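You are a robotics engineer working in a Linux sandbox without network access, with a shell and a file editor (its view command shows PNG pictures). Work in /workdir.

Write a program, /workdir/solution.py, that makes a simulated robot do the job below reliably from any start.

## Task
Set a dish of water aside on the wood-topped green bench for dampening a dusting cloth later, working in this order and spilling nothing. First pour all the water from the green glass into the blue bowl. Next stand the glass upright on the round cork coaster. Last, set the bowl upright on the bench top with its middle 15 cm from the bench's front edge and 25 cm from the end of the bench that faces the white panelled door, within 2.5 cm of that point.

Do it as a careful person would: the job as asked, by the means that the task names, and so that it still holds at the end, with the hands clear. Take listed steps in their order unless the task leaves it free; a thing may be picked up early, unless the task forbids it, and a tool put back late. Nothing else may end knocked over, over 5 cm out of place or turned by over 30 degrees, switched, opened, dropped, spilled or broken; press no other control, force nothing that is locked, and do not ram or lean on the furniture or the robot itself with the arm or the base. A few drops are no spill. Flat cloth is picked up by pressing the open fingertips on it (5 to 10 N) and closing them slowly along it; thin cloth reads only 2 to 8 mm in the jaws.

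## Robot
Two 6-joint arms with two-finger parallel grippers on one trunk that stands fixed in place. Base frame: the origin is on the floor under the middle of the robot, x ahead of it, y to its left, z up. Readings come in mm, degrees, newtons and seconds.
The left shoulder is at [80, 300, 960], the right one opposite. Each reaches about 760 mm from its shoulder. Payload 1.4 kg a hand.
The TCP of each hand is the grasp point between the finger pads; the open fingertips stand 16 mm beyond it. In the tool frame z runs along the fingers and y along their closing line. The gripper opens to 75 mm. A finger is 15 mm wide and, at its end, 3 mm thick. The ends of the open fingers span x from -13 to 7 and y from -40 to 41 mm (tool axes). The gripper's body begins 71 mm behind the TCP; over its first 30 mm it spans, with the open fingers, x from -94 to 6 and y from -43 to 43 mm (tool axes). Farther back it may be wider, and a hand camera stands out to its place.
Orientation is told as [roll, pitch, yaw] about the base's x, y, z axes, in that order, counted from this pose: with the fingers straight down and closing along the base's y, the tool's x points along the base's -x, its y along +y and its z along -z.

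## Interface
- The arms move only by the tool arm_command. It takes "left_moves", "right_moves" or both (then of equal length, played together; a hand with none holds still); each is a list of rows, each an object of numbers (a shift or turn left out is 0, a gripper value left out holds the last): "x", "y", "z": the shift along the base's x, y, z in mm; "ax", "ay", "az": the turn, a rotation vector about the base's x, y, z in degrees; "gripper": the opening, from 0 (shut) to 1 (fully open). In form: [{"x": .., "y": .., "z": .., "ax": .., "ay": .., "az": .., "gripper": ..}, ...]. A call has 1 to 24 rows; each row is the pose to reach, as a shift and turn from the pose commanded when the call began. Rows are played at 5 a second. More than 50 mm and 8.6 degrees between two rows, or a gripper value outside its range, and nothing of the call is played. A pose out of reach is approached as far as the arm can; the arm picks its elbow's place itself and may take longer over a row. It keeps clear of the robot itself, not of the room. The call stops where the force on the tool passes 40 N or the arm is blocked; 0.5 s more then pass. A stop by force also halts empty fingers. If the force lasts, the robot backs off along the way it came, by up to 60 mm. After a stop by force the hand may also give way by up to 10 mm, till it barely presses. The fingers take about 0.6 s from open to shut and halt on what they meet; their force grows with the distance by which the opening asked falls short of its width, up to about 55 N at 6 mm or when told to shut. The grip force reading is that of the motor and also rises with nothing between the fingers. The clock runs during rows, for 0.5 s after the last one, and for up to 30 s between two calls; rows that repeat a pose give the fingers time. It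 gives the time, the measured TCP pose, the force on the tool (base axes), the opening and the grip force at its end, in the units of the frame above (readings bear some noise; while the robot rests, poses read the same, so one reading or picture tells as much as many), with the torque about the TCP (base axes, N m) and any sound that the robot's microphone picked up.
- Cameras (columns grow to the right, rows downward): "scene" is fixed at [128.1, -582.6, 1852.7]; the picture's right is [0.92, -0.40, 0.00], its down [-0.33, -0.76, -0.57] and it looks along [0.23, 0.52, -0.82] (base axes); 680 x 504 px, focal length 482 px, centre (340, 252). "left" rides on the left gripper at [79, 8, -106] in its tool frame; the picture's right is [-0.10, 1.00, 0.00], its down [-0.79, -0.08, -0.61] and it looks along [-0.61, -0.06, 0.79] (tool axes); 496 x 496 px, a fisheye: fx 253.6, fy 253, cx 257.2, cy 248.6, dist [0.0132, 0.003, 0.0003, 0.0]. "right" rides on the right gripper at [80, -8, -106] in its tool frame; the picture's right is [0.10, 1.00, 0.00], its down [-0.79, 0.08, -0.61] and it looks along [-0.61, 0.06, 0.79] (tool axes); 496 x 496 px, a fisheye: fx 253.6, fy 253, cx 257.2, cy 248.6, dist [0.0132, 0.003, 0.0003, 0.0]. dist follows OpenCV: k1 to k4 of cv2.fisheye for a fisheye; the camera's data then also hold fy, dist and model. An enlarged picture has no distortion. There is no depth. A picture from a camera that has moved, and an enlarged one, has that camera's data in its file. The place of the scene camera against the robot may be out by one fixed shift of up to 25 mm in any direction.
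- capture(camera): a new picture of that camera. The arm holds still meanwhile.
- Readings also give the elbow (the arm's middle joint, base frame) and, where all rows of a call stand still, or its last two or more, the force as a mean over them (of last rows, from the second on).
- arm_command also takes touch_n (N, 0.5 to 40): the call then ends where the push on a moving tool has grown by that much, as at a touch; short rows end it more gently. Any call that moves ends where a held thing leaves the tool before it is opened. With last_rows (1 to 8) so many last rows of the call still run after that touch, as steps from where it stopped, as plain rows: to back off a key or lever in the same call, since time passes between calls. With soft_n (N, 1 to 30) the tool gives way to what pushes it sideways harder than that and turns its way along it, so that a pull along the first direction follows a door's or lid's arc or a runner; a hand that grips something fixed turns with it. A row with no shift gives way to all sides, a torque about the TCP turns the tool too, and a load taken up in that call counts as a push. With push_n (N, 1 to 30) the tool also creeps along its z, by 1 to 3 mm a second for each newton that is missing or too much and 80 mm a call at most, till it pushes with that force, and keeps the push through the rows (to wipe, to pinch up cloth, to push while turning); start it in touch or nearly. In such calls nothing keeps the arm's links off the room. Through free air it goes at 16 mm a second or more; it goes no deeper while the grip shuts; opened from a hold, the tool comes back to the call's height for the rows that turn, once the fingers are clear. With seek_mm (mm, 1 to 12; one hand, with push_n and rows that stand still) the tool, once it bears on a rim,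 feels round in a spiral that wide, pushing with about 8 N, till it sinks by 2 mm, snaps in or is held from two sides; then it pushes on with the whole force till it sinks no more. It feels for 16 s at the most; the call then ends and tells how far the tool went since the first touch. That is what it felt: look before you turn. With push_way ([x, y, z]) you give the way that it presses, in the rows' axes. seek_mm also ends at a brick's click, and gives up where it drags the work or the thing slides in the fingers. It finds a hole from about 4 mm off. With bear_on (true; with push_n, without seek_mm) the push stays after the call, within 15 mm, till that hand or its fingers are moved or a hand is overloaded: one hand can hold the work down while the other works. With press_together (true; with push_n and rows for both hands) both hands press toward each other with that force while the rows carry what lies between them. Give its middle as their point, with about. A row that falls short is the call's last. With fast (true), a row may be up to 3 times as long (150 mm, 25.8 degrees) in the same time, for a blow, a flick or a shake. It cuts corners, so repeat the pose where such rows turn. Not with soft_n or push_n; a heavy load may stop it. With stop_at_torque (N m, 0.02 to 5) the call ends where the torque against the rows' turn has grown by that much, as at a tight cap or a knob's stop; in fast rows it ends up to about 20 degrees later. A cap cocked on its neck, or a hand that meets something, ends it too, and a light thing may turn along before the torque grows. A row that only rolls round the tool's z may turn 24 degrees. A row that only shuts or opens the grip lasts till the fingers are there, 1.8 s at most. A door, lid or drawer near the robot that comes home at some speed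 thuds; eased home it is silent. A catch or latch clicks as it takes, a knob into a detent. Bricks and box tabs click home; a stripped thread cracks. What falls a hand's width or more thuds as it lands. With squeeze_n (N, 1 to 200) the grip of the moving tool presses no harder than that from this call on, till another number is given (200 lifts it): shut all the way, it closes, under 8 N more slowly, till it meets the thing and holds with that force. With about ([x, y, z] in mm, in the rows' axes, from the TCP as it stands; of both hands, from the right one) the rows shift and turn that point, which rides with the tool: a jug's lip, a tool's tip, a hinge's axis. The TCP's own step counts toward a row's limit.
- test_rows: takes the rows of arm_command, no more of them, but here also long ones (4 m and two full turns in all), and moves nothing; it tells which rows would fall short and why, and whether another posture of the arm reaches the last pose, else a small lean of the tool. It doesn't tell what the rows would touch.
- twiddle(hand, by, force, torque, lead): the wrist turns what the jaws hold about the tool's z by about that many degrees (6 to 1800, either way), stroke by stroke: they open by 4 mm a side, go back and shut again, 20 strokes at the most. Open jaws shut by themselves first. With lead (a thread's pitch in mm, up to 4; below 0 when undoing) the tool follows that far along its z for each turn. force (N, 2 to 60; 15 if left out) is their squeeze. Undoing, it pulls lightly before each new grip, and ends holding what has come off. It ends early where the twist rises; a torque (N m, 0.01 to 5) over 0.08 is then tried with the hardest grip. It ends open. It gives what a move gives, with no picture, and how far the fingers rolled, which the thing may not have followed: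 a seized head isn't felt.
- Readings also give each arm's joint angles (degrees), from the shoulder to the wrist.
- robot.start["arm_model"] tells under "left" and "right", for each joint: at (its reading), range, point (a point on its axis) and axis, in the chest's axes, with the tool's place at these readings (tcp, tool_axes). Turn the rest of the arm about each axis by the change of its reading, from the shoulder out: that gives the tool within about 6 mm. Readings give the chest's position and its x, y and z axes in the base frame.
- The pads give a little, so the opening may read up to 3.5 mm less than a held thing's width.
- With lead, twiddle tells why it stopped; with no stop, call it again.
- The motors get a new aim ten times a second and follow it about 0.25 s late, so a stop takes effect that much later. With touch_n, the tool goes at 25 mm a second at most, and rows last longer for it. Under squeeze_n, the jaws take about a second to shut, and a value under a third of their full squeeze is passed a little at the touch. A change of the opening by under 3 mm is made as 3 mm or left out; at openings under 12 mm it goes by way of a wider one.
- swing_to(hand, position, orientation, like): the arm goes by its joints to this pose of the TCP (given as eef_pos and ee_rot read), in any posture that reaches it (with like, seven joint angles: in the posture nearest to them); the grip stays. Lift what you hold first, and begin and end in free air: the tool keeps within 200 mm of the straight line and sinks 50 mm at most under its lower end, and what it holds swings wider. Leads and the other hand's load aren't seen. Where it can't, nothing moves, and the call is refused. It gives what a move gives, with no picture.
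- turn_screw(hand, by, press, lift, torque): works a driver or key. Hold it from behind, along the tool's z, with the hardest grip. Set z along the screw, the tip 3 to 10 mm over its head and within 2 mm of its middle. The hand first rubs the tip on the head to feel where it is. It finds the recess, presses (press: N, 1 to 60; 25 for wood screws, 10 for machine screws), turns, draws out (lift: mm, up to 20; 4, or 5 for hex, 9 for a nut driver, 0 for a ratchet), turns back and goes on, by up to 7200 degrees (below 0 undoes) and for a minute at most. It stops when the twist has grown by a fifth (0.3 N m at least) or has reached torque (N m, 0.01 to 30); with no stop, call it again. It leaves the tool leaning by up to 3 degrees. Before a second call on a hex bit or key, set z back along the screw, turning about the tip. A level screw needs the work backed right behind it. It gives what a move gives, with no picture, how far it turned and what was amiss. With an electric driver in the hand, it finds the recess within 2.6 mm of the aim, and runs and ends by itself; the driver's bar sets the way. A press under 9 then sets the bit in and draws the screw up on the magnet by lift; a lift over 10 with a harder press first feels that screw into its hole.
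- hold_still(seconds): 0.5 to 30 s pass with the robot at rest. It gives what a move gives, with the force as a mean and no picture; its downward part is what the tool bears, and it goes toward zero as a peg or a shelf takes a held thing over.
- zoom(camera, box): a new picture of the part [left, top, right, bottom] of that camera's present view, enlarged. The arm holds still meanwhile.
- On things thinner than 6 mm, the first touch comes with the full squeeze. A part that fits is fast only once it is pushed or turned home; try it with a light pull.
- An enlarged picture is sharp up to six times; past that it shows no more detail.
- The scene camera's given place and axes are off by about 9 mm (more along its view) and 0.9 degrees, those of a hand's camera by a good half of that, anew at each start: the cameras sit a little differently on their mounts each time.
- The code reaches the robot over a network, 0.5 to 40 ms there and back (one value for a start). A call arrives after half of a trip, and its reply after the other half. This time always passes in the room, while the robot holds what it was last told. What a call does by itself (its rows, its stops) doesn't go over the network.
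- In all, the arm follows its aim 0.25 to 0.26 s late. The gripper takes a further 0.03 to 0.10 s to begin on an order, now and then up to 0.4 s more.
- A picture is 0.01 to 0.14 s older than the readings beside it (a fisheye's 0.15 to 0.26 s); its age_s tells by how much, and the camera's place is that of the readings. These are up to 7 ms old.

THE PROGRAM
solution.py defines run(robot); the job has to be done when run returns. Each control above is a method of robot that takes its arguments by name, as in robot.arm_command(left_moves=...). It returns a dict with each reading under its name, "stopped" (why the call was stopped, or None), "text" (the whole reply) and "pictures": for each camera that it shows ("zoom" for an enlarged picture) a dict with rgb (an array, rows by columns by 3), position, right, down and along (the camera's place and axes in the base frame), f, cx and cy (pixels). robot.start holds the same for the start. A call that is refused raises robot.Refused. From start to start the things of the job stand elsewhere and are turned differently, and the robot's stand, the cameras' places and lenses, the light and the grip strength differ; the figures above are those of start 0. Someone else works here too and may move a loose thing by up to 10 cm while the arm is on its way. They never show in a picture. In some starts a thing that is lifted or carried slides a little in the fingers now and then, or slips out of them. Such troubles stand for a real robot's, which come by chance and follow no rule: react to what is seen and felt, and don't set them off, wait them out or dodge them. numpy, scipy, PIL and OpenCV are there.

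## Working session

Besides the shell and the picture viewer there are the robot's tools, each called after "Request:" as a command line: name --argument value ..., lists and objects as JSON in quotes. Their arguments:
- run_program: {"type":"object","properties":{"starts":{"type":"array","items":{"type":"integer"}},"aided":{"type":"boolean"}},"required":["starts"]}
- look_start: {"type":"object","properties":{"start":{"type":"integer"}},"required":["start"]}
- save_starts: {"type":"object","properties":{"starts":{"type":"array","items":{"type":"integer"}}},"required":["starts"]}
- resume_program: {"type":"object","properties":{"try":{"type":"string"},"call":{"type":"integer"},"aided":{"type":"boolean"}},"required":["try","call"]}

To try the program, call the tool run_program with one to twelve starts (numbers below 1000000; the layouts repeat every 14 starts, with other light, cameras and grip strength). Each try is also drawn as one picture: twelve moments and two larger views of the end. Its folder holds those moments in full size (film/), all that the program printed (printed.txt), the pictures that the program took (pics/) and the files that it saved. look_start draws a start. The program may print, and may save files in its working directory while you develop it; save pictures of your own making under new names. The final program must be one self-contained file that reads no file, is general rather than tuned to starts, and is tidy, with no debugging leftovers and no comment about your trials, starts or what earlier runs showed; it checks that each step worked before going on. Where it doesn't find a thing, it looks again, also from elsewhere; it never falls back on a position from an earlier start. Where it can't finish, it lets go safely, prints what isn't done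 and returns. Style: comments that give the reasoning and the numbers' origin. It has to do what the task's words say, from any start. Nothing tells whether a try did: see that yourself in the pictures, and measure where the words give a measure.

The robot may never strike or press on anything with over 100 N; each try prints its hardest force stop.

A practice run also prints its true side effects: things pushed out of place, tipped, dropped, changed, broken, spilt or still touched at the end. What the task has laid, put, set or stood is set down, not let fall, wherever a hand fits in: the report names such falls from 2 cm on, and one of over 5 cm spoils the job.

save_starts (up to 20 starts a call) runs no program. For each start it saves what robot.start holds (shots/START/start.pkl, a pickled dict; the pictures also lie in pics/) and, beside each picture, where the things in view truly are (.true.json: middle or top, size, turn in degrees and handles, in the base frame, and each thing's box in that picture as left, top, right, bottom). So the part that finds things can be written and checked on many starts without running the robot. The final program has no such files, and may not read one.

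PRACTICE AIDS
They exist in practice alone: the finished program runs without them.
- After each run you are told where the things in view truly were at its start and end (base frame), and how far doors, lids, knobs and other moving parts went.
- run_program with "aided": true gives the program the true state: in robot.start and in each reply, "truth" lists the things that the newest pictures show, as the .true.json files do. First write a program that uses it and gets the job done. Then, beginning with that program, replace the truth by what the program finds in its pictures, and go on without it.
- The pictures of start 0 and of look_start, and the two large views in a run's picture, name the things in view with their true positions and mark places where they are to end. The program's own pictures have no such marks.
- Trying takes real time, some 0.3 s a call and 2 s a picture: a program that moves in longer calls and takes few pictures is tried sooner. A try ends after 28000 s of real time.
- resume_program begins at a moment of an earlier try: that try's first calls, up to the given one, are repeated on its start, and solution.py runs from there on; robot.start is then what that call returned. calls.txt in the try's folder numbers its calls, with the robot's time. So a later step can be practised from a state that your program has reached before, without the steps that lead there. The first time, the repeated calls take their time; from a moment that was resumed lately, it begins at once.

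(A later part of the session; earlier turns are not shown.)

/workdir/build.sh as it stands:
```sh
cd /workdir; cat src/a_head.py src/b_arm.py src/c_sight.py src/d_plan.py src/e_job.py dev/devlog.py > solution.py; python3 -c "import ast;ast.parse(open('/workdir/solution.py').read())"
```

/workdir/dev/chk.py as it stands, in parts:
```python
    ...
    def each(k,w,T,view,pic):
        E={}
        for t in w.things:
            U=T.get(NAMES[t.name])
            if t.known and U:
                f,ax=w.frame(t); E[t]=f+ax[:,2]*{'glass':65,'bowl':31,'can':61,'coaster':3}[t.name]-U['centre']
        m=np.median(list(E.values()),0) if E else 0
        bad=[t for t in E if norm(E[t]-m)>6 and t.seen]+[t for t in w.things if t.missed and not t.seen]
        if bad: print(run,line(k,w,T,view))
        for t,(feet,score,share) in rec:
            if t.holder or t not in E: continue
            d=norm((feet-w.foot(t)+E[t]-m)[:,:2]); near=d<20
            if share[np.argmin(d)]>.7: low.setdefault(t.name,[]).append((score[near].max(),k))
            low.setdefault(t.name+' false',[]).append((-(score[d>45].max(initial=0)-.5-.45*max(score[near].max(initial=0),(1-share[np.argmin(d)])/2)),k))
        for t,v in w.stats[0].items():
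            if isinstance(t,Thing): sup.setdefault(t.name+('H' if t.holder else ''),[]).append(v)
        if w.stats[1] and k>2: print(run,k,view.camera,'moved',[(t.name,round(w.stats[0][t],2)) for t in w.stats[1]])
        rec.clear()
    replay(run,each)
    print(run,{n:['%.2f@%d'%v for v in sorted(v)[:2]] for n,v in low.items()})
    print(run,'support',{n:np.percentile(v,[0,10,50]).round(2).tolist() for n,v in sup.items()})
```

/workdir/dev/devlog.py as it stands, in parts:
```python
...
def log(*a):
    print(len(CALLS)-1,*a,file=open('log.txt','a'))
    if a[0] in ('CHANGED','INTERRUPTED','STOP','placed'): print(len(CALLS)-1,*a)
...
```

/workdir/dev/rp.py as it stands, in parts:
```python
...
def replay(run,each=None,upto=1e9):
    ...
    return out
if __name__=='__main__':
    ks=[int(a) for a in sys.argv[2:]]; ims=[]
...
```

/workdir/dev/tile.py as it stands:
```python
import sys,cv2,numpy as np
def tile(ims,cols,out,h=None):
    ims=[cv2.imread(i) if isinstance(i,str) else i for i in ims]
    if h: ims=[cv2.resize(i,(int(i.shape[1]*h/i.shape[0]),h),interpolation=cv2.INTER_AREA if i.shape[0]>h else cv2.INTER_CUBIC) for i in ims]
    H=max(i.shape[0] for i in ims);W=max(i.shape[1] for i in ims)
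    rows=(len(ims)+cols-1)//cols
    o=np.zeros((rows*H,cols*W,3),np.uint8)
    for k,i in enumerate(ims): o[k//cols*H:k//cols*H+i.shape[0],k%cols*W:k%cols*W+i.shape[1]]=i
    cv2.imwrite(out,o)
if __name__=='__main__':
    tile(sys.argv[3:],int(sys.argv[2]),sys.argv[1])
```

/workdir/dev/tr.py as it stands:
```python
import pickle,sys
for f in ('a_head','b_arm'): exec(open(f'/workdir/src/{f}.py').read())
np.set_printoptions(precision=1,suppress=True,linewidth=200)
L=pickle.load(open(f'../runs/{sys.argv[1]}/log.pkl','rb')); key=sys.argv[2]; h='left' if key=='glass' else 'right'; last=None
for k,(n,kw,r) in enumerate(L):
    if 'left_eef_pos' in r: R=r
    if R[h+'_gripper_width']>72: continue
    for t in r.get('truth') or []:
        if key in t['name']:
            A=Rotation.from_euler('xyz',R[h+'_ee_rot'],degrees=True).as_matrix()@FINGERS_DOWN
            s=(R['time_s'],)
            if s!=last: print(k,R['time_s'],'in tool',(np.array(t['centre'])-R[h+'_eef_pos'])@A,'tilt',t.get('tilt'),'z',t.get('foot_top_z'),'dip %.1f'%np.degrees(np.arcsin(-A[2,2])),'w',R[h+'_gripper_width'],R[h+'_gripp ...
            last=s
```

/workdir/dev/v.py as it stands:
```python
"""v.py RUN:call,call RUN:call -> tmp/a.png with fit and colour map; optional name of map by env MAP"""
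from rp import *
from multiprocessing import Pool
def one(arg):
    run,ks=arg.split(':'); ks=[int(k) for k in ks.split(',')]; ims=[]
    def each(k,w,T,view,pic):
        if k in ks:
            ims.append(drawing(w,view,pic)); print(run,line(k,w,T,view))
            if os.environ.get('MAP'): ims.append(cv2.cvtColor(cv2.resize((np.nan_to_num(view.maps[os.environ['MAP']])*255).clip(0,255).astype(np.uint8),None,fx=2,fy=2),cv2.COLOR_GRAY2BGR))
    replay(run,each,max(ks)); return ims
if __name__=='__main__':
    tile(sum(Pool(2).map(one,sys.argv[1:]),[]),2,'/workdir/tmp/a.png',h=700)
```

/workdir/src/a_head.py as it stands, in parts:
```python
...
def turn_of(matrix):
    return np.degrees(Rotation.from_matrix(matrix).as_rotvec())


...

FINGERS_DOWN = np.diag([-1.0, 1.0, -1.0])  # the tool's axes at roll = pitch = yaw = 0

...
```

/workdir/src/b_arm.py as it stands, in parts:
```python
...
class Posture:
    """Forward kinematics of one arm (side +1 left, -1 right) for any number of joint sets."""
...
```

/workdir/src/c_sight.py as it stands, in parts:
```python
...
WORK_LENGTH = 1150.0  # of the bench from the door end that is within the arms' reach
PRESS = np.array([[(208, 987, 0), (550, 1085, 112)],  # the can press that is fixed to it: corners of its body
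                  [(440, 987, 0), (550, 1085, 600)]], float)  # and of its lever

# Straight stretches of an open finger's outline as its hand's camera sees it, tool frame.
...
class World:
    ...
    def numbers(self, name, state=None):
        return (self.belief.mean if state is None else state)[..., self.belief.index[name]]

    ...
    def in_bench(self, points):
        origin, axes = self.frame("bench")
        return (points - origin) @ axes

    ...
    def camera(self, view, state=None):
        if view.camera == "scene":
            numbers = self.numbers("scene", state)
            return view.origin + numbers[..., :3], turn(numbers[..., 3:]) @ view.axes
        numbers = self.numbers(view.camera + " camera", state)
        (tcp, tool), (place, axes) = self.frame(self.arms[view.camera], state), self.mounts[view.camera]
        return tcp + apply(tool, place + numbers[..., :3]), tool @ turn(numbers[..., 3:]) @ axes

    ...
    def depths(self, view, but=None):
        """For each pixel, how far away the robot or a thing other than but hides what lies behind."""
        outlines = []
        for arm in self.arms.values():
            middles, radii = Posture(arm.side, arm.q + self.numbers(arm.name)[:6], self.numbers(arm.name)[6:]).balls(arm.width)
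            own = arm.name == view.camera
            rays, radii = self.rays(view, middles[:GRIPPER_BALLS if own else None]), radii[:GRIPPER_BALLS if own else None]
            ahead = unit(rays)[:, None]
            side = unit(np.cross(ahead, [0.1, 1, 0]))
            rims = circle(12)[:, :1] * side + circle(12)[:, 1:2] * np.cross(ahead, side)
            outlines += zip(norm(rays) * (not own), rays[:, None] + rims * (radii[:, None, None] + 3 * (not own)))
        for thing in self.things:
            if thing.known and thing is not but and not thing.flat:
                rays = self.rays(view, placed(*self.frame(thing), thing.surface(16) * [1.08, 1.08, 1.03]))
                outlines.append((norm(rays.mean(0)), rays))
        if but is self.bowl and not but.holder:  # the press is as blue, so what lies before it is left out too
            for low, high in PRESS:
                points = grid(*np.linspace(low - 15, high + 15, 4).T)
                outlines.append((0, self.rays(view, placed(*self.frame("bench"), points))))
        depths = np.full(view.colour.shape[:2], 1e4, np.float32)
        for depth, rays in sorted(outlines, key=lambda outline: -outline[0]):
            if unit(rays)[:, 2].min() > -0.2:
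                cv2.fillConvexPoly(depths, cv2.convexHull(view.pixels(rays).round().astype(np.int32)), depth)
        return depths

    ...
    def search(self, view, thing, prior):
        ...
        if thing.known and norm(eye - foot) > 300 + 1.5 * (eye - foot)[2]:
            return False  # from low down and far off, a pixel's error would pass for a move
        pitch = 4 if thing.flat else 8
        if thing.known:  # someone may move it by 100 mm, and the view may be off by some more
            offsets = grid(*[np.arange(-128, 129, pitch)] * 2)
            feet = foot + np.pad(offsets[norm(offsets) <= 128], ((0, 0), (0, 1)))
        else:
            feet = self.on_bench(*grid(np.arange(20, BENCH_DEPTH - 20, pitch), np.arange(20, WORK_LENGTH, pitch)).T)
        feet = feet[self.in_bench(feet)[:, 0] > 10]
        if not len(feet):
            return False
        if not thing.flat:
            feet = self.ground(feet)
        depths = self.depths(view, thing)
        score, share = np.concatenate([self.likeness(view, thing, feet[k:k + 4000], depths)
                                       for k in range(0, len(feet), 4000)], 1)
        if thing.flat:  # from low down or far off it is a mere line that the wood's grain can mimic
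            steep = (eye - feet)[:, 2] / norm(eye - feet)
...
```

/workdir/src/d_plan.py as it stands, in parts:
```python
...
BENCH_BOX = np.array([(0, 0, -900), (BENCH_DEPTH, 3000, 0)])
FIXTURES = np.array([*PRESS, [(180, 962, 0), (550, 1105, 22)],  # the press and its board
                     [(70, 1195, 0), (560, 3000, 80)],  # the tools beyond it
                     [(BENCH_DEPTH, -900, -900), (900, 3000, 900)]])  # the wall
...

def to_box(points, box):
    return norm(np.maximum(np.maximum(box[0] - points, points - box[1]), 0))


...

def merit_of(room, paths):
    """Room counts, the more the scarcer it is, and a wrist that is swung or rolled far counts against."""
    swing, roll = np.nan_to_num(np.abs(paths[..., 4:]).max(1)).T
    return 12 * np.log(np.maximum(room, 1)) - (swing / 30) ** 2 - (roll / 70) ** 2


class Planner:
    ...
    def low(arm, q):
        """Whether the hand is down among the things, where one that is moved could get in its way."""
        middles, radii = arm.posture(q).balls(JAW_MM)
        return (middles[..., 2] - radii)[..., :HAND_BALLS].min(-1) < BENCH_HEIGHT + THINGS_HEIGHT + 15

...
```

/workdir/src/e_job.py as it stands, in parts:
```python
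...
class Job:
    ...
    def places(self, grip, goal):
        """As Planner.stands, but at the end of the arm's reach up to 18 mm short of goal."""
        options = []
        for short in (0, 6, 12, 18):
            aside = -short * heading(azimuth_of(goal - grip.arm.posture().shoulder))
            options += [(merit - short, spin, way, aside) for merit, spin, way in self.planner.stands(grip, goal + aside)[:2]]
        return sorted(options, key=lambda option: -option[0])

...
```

View /workdir/tmp/a.png

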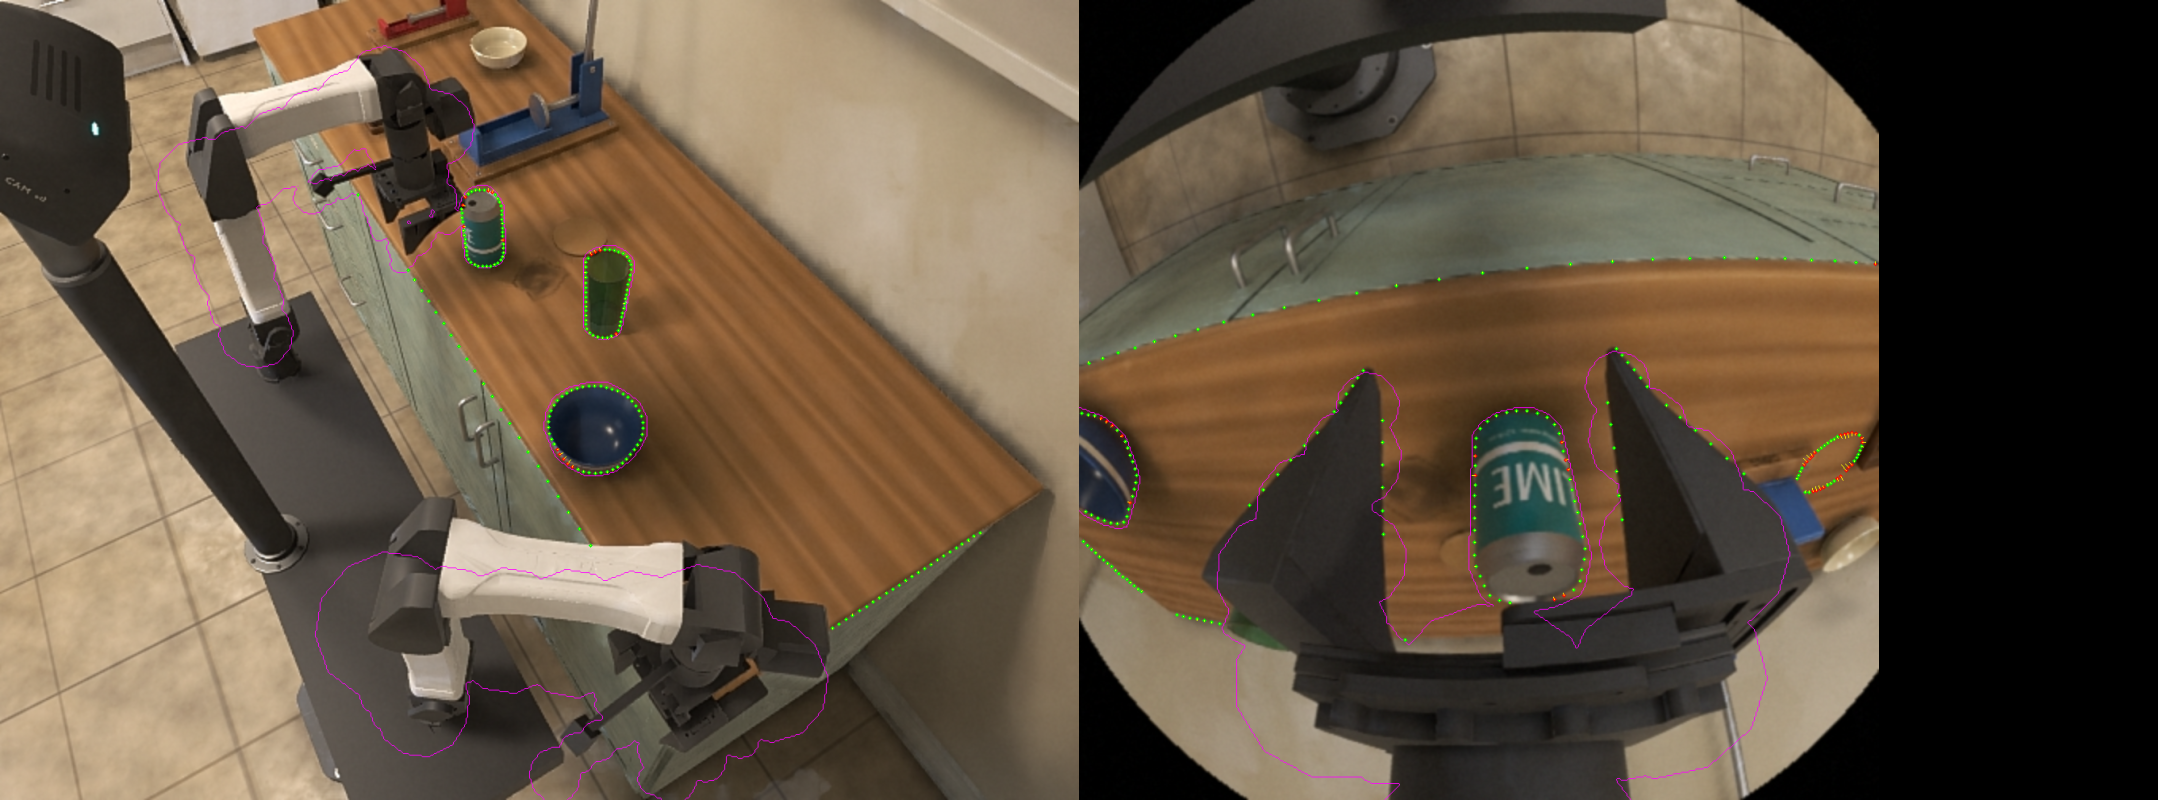

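```bash
cd /workdir; python3 - <<'E'
def rep(a,b):
    global s
    assert s.count(a)==1,(s.count(a),a)
    s=s.replace(a,b)
p='src/d_plan.py'; s=open(p).read()
tb=s[s.index("def to_box("):s.index("def merit_of")]
rep(tb,'')
rep('''np.array([*PRESS, [(180, 962, 0), (550, 1105, 22)],  # the press and its board
                     [(70''','''np.array([*PRESS, [(70''')
rep('''[(70, 1195, 0), (560, 3000, 80)],  # the tools beyond it''','''[(70, 1195, 0), (560, 3000, 80)],  # the tools beyond the press''')
open(p,'w').write(s)
p='src/a_head.py'; s=open(p).read()
rep("FINGERS_DOWN = np.diag",tb+"FINGERS_DOWN = np.diag")
open(p,'w').write(s)
p='src/c_sight.py'; s=open(p).read()
rep('''PRESS = np.array([[(208, 987, 0), (550, 1085, 112)],  # the can press that is fixed to it: corners of its body
                  [(440, 987, 0), (550, 1085, 600)]], float)  # and of its lever
''','''PRESS = np.array([[(180, 962, 0), (550, 1105, 22)],  # the can press that is fixed to it: corners of its board,
                  [(208, 987, 0), (550, 1085, 112)],  # its body
                  [(440, 987, 0), (550, 1085, 600)]], float)  # and its lever
''')
rep("for low, high in PRESS:","for low, high in PRESS[1:]:")
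rep('''        feet = feet[self.in_bench(feet)[:, 0] > 10]
''','''        places = self.in_bench(feet)
        feet = feet[(places[:, 0] > 10) & (to_box(places, PRESS[0]) > thing.rings[0, 0] - 8)]
''')
open(p,'w').write(s)
E
sh build.sh; cd dev; export OMP_NUM_THREADS=1; python3 - <<'E'
s=open('chk.py').read()
s=s.replace("        for t,v in w.stats[0].items():","        for t in w.things:\n            if t in w.stats[0]: bias.setdefault(t.name+view.camera[:1].replace('r','l'),[]).append(w.numbers(t.name+' outline')[0])\n        for t,v in w.stats[0].items():")
s=s.replace("sup={}","sup={}; bias={}")
s=s[:s.index("    print(run,{n:['%.2f@")]+"""    if os.environ.get('V'):
        print(run,{n:['%.2f@%d'%v for v in sorted(v)[:2]] for n,v in low.items()})
        print(run,'support',{n:np.percentile(v,[0,10,50]).round(2).tolist() for n,v in sup.items()})
        print(run,'bias',{n:np.percentile(v,[0,50,100]).round(1).tolist() for n,v in bias.items()})
    print(run,'done')
"""
s=s.replace("round(w.stats[0][t],2)","'%.2f'%w.stats[0][t]")
open('chk.py','w').write(s)
E
(V=1 python3 chk.py 020_start5 020_start10 020_start13 020_start2 020_start1 > ../tmp/c1.txt 2>&1 &  V=1 python3 chk.py 020_start6 020_start7 020_start9 020_start12 009_start4 009_start3 > ../tmp/c2.txt 2>&1; wait); cat ../tmp/c[12].txt | grep -v -E "false|support|done" | cut -c1-260
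```

```text
020_start5 4 scene moved [('can', '0.92')]
020_start5 bias {'glasss': [-0.1, -0.0, 0.3], 'bowls': [-0.1, 0.1, 0.5], 'coasters': [-0.2, -0.0, 0.1], 'cans': [-0.1, 0.1, 0.1], 'glassl': [-0.4, 0.3, 0.6], 'coasterl': [-0.4, -0.0, 0.3], 'bowll': [-0.5, 0.1, 0.5]}
020_start10 5 left moved [('can', '0.88')]
020_start10 128 rig gla-[-9.4 1.9 -0.5] bow+[-9.8 6.5 15.2] H(h 54.6 dip 36.4 z 20.2 tilt 0.8 w 3.0) can-[-8.7 0.8 0. ] coa-[-9.2 1.8 -0. ]
020_start10 129 sce gla+[-9.4 1.9 -0.5] bow+[-8.1 9.3 13.8] H(h 56.4 dip 38.1 z 18.8 tilt 2.4 w 3.0) can+[-8.7 0.8 -0. ] coa+[-9.2 1.8 -0. ]
020_start10 157 scene moved [('bowl', '0.77')]
020_start10 bias {'glasss': [-0.5, 0.3, 0.7], 'bowls': [-1.1, 0.1, 0.2], 'coasters': [0.0, 0.1, 0.1], 'glassl': [-0.3, 0.2, 1.2], 'bowll': [-1.1, 0.1, 0.7], 'canl': [-0.7, -0.1, 0.2], 'coasterl': [-0.1, 0.3, 0.8], 'cans': [-0.1, -0.0, 0.4]}
020_start13 4 scene moved [('can', '0.54')]
020_start13 5 left moved [('glass', '1.00')]
020_start13 111 sce gla+[-9.6 -7.8 -0.5] bow+[-13.4 -3.2  7.3] H(h 53.3 dip 35.5 z 23.3 tilt 0.5 w 3.5) can+[-9.4 -6.5 -0. ] coa+[-10.3 -6.9 -0.1]
020_start13 112 rig gla+[-9.6 -7.8 -0.5] bow+[-13.4 -3.3  7. ] H(h 53.5 dip 35.5 z 23.0 tilt 0.4 w 3.5) can+[-9.5 -6.6 -0. ] coa+[-10.3 -6.9 -0.1]
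020_start13 114 sce gla+[-9.6 -7.8 -0.5] bow+[-13.3 -3.5  4. ] H(h 54.3 dip 34.5 z 17.1 tilt 2.0 w 3.5) can+[-9.5 -6.6 -0. ] coa+[-10.3 -7.  -0.1]
020_start13 bias {'bowls': [-0.7, 0.3, 0.5], 'coasters': [0.1, 0.1, 0.3], 'cans': [-0.1, -0.0, 0.1], 'glassl': [-0.7, 0.1, 1.0], 'bowll': [-0.4, -0.0, 0.8], 'canl': [-0.4, -0.3, 0.5], 'coasterl': [-0.0, 0.1, 0.5], 'glasss': [-0.5, 0.3, 0.6]}
020_start2 bias {'glasss': [-0.3, -0.1, 0.3], 'bowls': [0.0, 0.1, 0.5], 'cans': [-0.1, -0.0, 0.2], 'coasters': [-0.1, 0.0, 0.1], 'bowll': [-0.4, 0.1, 0.7], 'canl': [-0.0, 0.0, 0.2], 'coasterl': [-0.2, -0.0, 0.2], 'glassl': [-0.1, 0.2, 0.5]}
020_start1 4 scene moved [('can', '0.58')]
020_start1 bias {'glasss': [-0.6, -0.0, 0.5], 'bowls': [-0.5, -0.0, 0.4], 'coasters': [-0.1, -0.0, 0.2], 'cans': [-0.2, -0.0, 0.1], 'glassl': [-0.7, 0.3, 0.9], 'bowll': [-0.5, 0.1, 0.5], 'canl': [-0.3, -0.1, 0.2], 'coasterl': [-0.3, -0.1, 0.2]}
020_start6 bias {'glasss': [-0.1, 0.2, 0.3], 'bowls': [-0.2, -0.1, 0.3], 'cans': [-0.2, -0.2, -0.1], 'coasters': [0.1, 0.2, 0.2], 'glassl': [-0.1, 0.2, 0.7], 'canl': [-0.1, -0.1, -0.1], 'coasterl': [-0.6, 0.1, 0.3], 'bowll': [-0.3, 0.1, 0.7]}
020_start7 9 right moved [('can', '0.88')]
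020_start7 bias {'glasss': [-0.2, 0.6, 0.8], 'bowls': [-0.1, 0.1, 0.4], 'coasters': [-0.1, -0.1, 0.1], 'glassl': [-0.3, 0.1, 0.9], 'bowll': [-0.5, 0.1, 0.7], 'canl': [-0.3, -0.2, -0.0], 'coasterl': [-0.4, -0.1, -0.1]}
020_start9 117 rig gla+[-3.1 -2.1 -0.5] bow+[3.7 2.9 1.8] H(h 44.2 dip 48.7 z 30.8 tilt 14.4 w 8.6) can+[-1.8 -1.9 0. ] coa+[-2.5 -1.4 -0.4]
020_start9 117 right moved [('bowl', '0.48')]
020_start9 bias {'glasss': [-0.2, 0.4, 0.7], 'bowls': [-0.5, 0.1, 0.4], 'cans': [0.1, 0.2, 0.2], 'coasters': [-0.1, -0.1, 0.0], 'glassl': [-0.2, 0.2, 0.5], 'bowll': [-0.7, 0.0, 0.4], 'canl': [-0.4, -0.3, -0.1], 'coasterl': [-0.1, 0.1, 0.7]}
020_start12 5 left moved [('can', '0.79')]
020_start12 bias {'glasss': [-0.1, 0.2, 0.8], 'bowls': [-0.2, 0.1, 0.3], 'coasters': [0.0, 0.1, 0.2], 'glassl': [-0.3, 0.2, 0.9], 'bowll': [-0.3, 0.1, 0.9], 'canl': [-0.7, -0.1, -0.0], 'coasterl': [0.1, 0.1, 0.3]}
009_start4 bias {'glasss': [-0.5, 0.1, 0.5], 'bowls': [-0.0, 0.2, 0.5], 'cans': [-0.3, 0.1, 0.2], 'coasters': [-0.0, 0.1, 0.2], 'glassl': [-0.3, 0.2, 0.7], 'bowll': [-0.4, 0.1, 0.8], 'canl': [-0.4, -0.3, -0.2], 'coasterl': [-0.3, -0.2, -0.0]}
009_start3 4 scene moved [('can', '0.65')]
009_start3 167 rig gla+[-9.1 -9.5 -0.5] bow+[-32. -12. -0.] can+[-6.6 -4. -0. ] coa+[-9.2 -8.1 0.1]
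009_start3 167 right moved [('bowl', '1.00')]
009_start3 bias {'glasss': [-0.2, 0.3, 0.8], 'bowls': [-0.3, 0.0, 0.1], 'coasters': [-0.1, 0.0, 0.1], 'cans': [-0.3, -0.1, -0.0], 'glassl': [-0.3, 0.4, 1.1], 'bowll': [-1.1, -0.0, 0.6], 'canl': [-0.0, 0.2, 0.5], 'coasterl': [0.1, 0.3, 0.5]}
```

```bash
cd /workdir/dev; export OMP_NUM_THREADS=1; timeout 500 python3 v.py 020_start10:128 020_start13:112 020_start9:117 009_start3:167; python3 tr.py 020_start10 bowl | head -8;  python3 tr.py 020_start13 bowl | head -8
```

```text
020_start13 112 rig gla+[-9.6 -7.8 -0.5] bow+[-13.4 -3.3  7. ] H(h 53.5 dip 35.5 z 23.0 tilt 0.4 w 3.5) can+[-9.5 -6.6 -0. ] coa+[-10.3 -6.9 -0.1]
020_start9 117 rig gla+[-3.1 -2.1 -0.5] bow+[3.7 2.9 1.8] H(h 44.2 dip 48.7 z 30.8 tilt 14.4 w 8.6) can+[-1.8 -1.9 0. ] coa+[-2.5 -1.4 -0.4]
020_start10 128 rig gla-[-9.4 1.9 -0.5] bow+[-9.8 6.5 15.2] H(h 54.6 dip 36.4 z 20.2 tilt 0.8 w 3.0) can-[-8.7 0.8 0. ] coa-[-9.2 1.8 -0. ]
009_start3 167 rig gla+[-9.1 -9.5 -0.5] bow+[-32. -12. -0.] can+[-6.6 -4. -0. ] coa+[-9.2 -8.1 0.1]
125 184.9 in tool [ 37.6 -56.7  24. ] tilt 3 z [897.0, 970.0] dip 32.9 w 6.9 57.8
126 187.5 in tool [ 57.8 -55.4  35.6] tilt 8 z [897.0, 982.0] dip 31.9 w 3.0 57.9
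127 188.6 in tool [ 57.  -56.1  34.7] tilt 8 z [893.0, 978.0] dip 32.4 w 3.0 57.8
130 190.8 in tool [ 56.3 -56.6  33.9] tilt 8 z [893.0, 978.0] dip 32.6 w 3.0 57.4
151 216.8 in tool [ 39.8 -57.5  24. ] tilt 3 z [898.0, 968.0] dip 32.7 w 3.7 58.4
152 219.3 in tool [ 41.  -56.   25.4] tilt 3 z [917.0, 986.0] dip 32.5 w 3.7 58.2
155 223.0 in tool [ 50.8 -55.   33.3] tilt 2 z [916.0, 986.0] dip 30.2 w 3.3 57.6
156 224.1 in tool [ 51.  -56.4  32.4] tilt 1 z [903.0, 969.0] dip 32.9 w 3.3 58.2
105 159.1 in tool [ 44.9 -58.2  25.2] tilt 3 z [898.0, 968.0] dip 31.9 w 4.9 53.0
106 161.7 in tool [ 47.2 -56.6  26.5] tilt 2 z [915.0, 982.0] dip 32.3 w 4.9 52.7
107 163.1 in tool [ 46.3 -57.3  26.8] tilt 2 z [916.0, 983.0] dip 32.1 w 4.9 53.0
110 167.0 in tool [ 54.6 -55.8  32.1] tilt 3 z [912.0, 982.0] dip 31.3 w 3.5 53.0
113 170.5 in tool [ 52.6 -55.6  31.2] tilt 3 z [909.0, 978.0] dip 32.2 w 3.5 53.5
118 173.9 in tool [ 53.5 -55.4  31.6] tilt 2 z [902.0, 970.0] dip 31.5 w 3.5 53.2
119 176.5 in tool [ 51.7 -57.5  31.2] tilt 2 z [898.0, 966.0] dip 30.6 w 3.5 53.6
120 177.6 in tool [ 52.  -57.8  31.1] tilt 2 z [898.0, 966.0] dip 30.6 w 3.5 52.9
```

View /workdir/tmp/a.png

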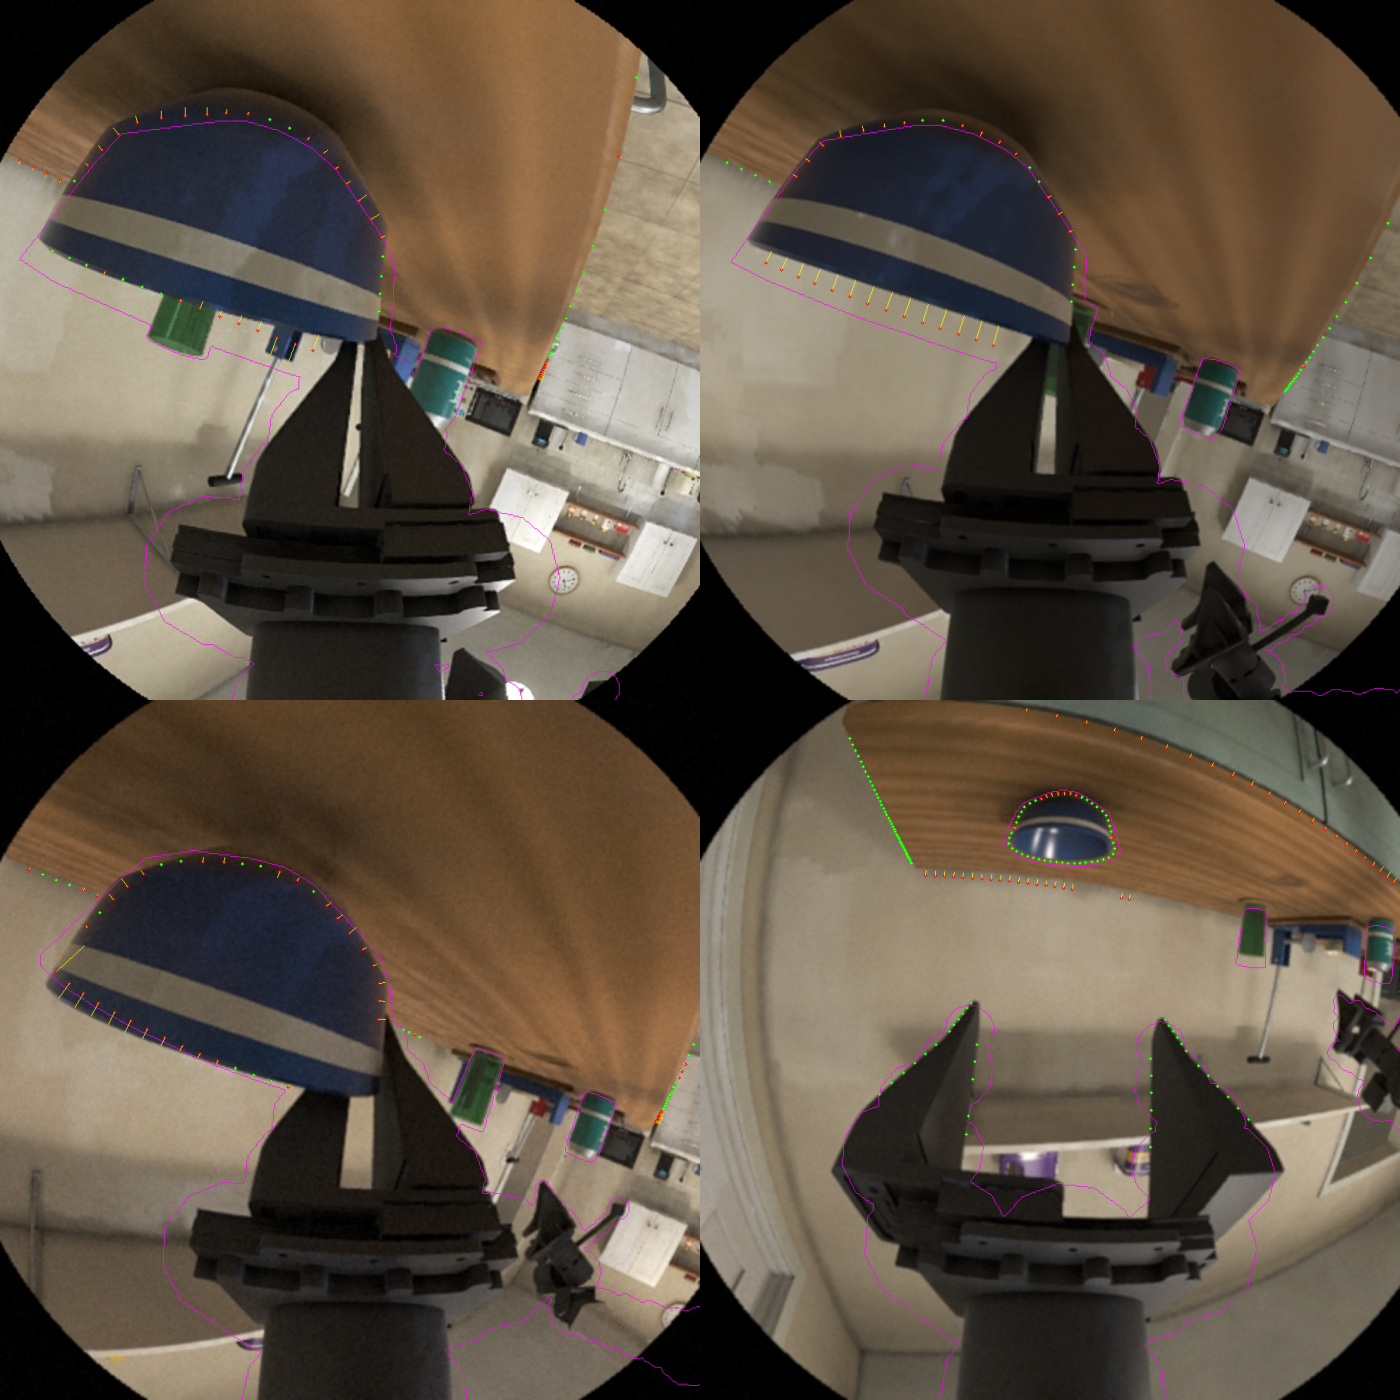

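```bash
cd /workdir/dev; export OMP_NUM_THREADS=1; cat > ti.py <<'E'
import pickle,cv2,numpy as np
from tile import tile
ims=[]
for run,k in (('020_start10',128),('020_start13',112),('008_start0',113)):
    L=pickle.load(open(f'../runs/{run}/log.pkl','rb')); im=L[k][2]['pictures']['right']['rgb'][40:300]
    lg=np.log(cv2.GaussianBlur(im.astype(np.float32),(0,0),.7)+4)
    for t in ((-.5,0,.5),(-.8,0,.3),(-1,0,0)):
        v=lg@np.array(t,np.float32); g=np.hypot(cv2.Sobel(v,-1,1,0),cv2.Sobel(v,-1,0,1))/8*4
        ims.append(cv2.cvtColor((np.clip(g/.4,0,1)*255).astype(np.uint8),cv2.COLOR_GRAY2BGR))
cv2.imwrite('../tmp/a.png',np.vstack([np.hstack(ims[i:i+3]) for i in (0,3,6)]))
E
python3 ti.py; cat > off.py <<'E'
from rp import *
from multiprocessing import Pool
def one(run):
    out=[]
    def each(k,w,T,view,pic):
        if view.camera!='scene' and k>10:
            a=w.arms[view.camera]; n=w.numbers(a.name); P=Posture(a.side,a.q+n[:6],n[6:]); Q=Posture(a.side,a.q)
            out.append((k,a.name,any(t.holder is a for t in w.things),turn_of(Q.axes.T@P.axes),P.tcp-Q.tcp))
    replay(run,each); s=''
    for name in ('left','right'):
        o=[x for x in out if x[1]==name]
        for i in range(1,len(o)):
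            if o[i][2]!=o[i-1][2]: s+='%s %s %d %s rot %s then %s\n'%(run,name,o[i][0],'load' if o[i][2] else 'free',o[i][3]-o[i-1][3],o[min(i+1,len(o)-1)][3]-o[i-1][3])
    return s
if __name__=='__main__': print(''.join(Pool(2).map(one,sys.argv[1:])))
E
python3 off.py 009_start3 020_start2 020_start5 020_start6 020_start7 020_start9
```

```text
009_start3 left 43 load rot [0.  0.1 0. ] then [ 0.1 -0.  -0.7]
009_start3 left 91 free rot [-0.1 -0.1 -0. ] then [ 1.  -1.  -1.7]
009_start3 right 128 load rot [-0.  0. -0.] then [-0.1  0.   0. ]
009_start3 right 164 free rot [ 0.1 -0.1 -0. ] then [ 0.2 -1.1  0.2]
020_start2 left 34 load rot [0.  0.1 0. ] then [ 0.   0.2 -0.7]
020_start2 left 73 free rot [-0.  -0.1  0.1] then [ 0.6  1.4 -1. ]
020_start2 right 103 load rot [0.  0.1 0. ] then [0.  0.1 0. ]
020_start2 right 121 free rot [-0.2 -0.1  0.1] then [-0.6 -0.8 -1.4]
020_start5 left 49 load rot [-0.   0.1  0. ] then [ 0.6  0.  -0.9]
020_start5 left 85 free rot [-0.  -0.3 -0.1] then [ 0.2  0.3 -0.6]
020_start5 right 119 load rot [ 0.   0.1 -0. ] then [ 0.1  0.1 -0.1]
020_start5 right 137 free rot [-0.2 -0.1  0.1] then [-1.1 -0.2 -0.2]
020_start6 left 42 load rot [-0.   0.1 -0. ] then [ 0.9 -0.  -2.4]
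020_start6 left 79 free rot [-0.  -0.1 -0. ] then [ 1.8 -1.8 -1.8]
020_start6 right 104 load rot [0.  0.1 0. ] then [-0.   0.2  0.1]
020_start6 right 119 free rot [-0.1  0.1  0. ] then [-0.5 -0.5 -0.5]
020_start7 left 39 load rot [0. 0. 0.] then [ 0.   0.3 -0.7]
020_start7 left 81 free rot [-0.  -0.3 -0.2] then [ 0.8 -0.5 -0.6]
020_start7 right 109 load rot [-0.   0.1  0.1] then [0.1 0.1 0. ]
020_start7 right 124 free rot [-0.2 -0.1  0.1] then [-0.4 -0.5 -0.4]
020_start9 left 37 load rot [ 0.   0.1 -0. ] then [-0.2  0.7  0.5]
020_start9 left 72 free rot [ 0.1 -0.  -0.1] then [-0.1  0.4  0.5]
020_start9 right 104 load rot [-0.  0. -0.] then [-0.2 -0.   0. ]
020_start9 right 125 free rot [-0.2 -0.3 -0.2] then [-0.2 -0.9 -0. ]
```

View /workdir/tmp/a.png

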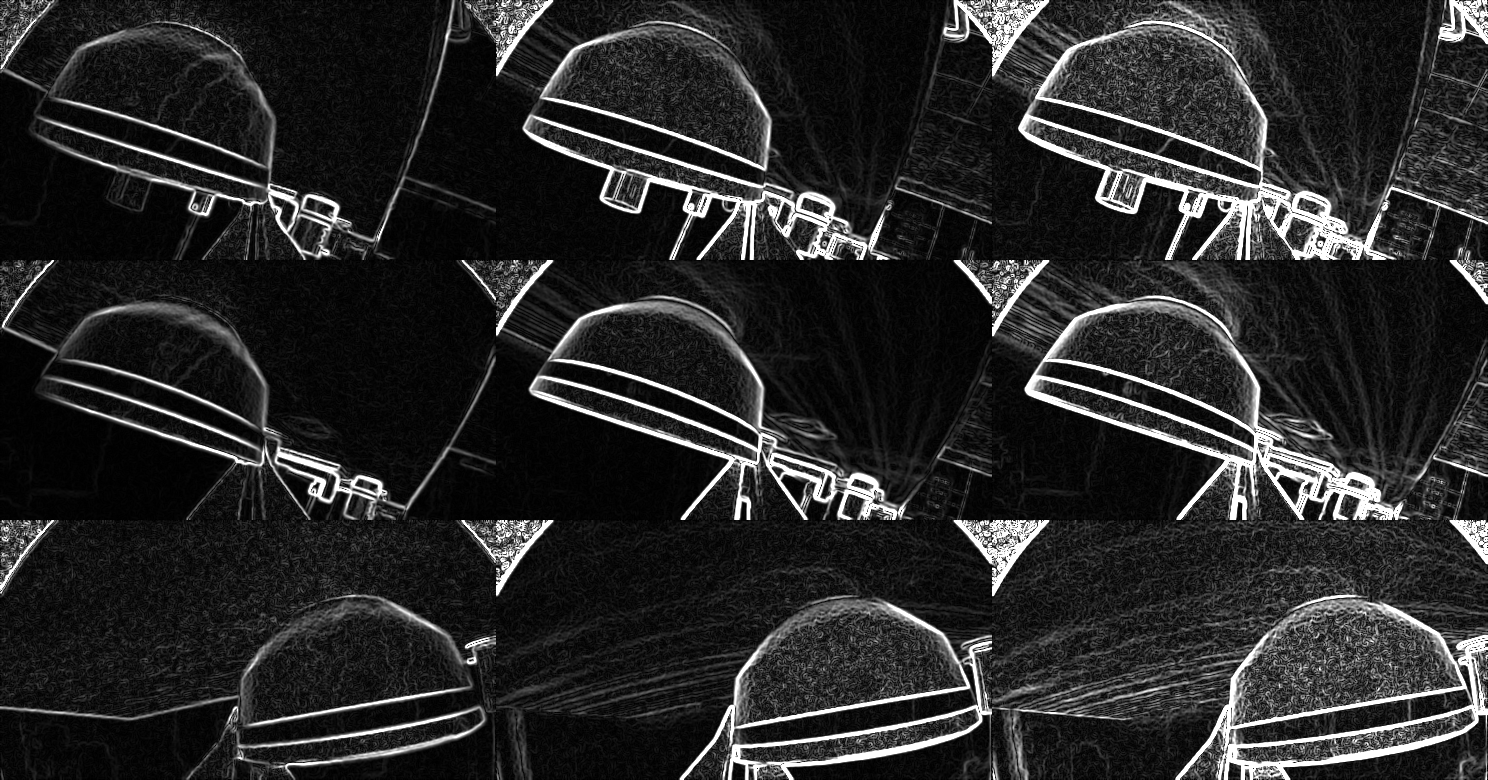

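```bash
cd /workdir; ls; wc -l src/*.py dev/*.py; cat build.sh; cat src/a_head.py
```

```text
build.sh
dev
pics
runs
shots
solution.py
src
start0
tmp
   116 src/a_head.py
   261 src/b_arm.py
   568 src/c_sight.py
   249 src/d_plan.py
   367 src/e_job.py
    27 dev/an1.py
    15 dev/an2.py
    30 dev/an3.py
     6 dev/b11.py
    69 dev/base.py
    14 dev/c1.py
   127 dev/cal1.py
    70 dev/cal2.py
    13 dev/ce.py
    36 dev/chk.py
     9 dev/cl.py
    38 dev/devlog.py
    11 dev/dz.py
    28 dev/e1.py
    24 dev/e2.py
    59 dev/e3.py
    16 dev/e4.py
    11 dev/f1.py
    65 dev/fing.py
    21 dev/first.py
    15 dev/gather.py
    11 dev/hb.py
    31 dev/hs.py
    49 dev/kin.py
    13 dev/logger.py
     7 dev/m2.py
    30 dev/mock.py
    42 dev/mv.py
    15 dev/off.py
    13 dev/r2.py
    21 dev/r3.py
    46 dev/replay.py
    57 dev/rp.py
    12 dev/t1.py
    18 dev/t2.py
    27 dev/t3.py
    14 dev/t4.py
    18 dev/t5.py
    26 dev/t6.py
    16 dev/t7.py
    41 dev/t8.py
    10 dev/ti.py
    11 dev/tile.py
    13 dev/tr.py
    12 dev/v.py
  2818 total
cd /workdir; cat src/a_head.py src/b_arm.py src/c_sight.py src/d_plan.py src/e_job.py dev/devlog.py > solution.py; python3 -c "import ast;ast.parse(open('/workdir/solution.py').read())"
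"""Pour the green glass into the blue bowl, stand the glass on the coaster, set the bowl aside.

The left hand takes the glass from the side and the right hand takes the bowl by its rim.
Things are found by fitting their known outlines to the pictures of all three cameras at
once, and are looked for afresh before every step, since someone may have moved them.
Units: mm, degrees, newtons, in the base frame unless "tool frame" is said.
"""
import math

import cv2
import numpy as np
from numpy.lib.stride_tricks import sliding_window_view
from scipy.sparse.csgraph import dijkstra
from scipy.spatial.distance import cdist
from scipy.spatial.transform import Rotation

UP = np.array([0.0, 0.0, 1.0])


class GiveUp(Exception):
    """A step cannot be done safely."""


class Interrupted(Exception):
    """A move went wrong: the hand met something, fell short, or is losing what it holds."""


class Changed(Exception):
    """Something is no longer where the plan took it to be."""


# ---------------------------------------------------------------- geometry

def norm(v):
    return np.linalg.norm(v, axis=-1)


def unit(v):
    v = np.asarray(v, float)
    return v / norm(v)[..., None]


def turn(vector):
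    """Matrices of rotation vectors."""
    vector = np.radians(np.asarray(vector, float))
    return Rotation.from_rotvec(vector.reshape(-1, 3)).as_matrix().reshape(vector.shape + (3,))


def turn_of(matrix):
    return np.degrees(Rotation.from_matrix(matrix).as_rotvec())


def about(axis, angle):
    """Matrices of turns about the x, y or z axis (0, 1, 2)."""
    angle = np.radians(angle)
    i, j = (axis + 1) % 3, (axis + 2) % 3
    matrix = np.zeros(np.shape(angle) + (3, 3))
    matrix[..., axis, axis] = 1
    matrix[..., i, i] = matrix[..., j, j] = np.cos(angle)
    matrix[..., j, i] = np.sin(angle)
    matrix[..., i, j] = -matrix[..., j, i]
    return matrix


def apply(matrix, vector):
    return (matrix @ np.asarray(vector, float)[..., None])[..., 0]


def placed(origin, axes, points):
    """A body's points in the frame in which its origin and axes are given."""
    return origin[..., None, :] + points @ np.swapaxes(axes, -1, -2)


def heading(azimuth):
    """Level unit vectors."""
    return about(2, azimuth)[..., 0]


def azimuth_of(vector):
    return np.degrees(np.arctan2(vector[..., 1], vector[..., 0]))


def angle_between(a, b):
    return np.degrees(np.arccos(np.clip(np.sum(unit(a) * unit(b), -1), -1, 1)))


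def circle(count):
    return heading(np.arange(count) * 360 / count)


def grid(*values):
    """All combinations, one a row."""
    return np.stack(np.meshgrid(*values, indexing="ij"), -1).reshape(-1, len(values)).astype(float)


def ramp(value, zero, one):
    return np.clip((value - zero) / (one - zero), 0, 1)


def to_box(points, box):
    return norm(np.maximum(np.maximum(box[0] - points, points - box[1]), 0))


def to_post(points, foot, radius, height):
    across, above = norm((points - foot)[..., :2]) - radius, points[..., 2] - foot[2] - height
    return np.hypot(np.maximum(across, 0), np.maximum(above, 0)) + np.minimum(np.maximum(across, above), 0)


FINGERS_DOWN = np.diag([-1.0, 1.0, -1.0])  # the tool's axes at roll = pitch = yaw = 0


def tool_axes(yaw, dip):
    """Fingers toward the azimuth yaw, dip degrees below level, closing level, camera underneath."""
    return about(2, yaw) @ about(1, np.asarray(dip) - 90) @ FINGERS_DOWN
```

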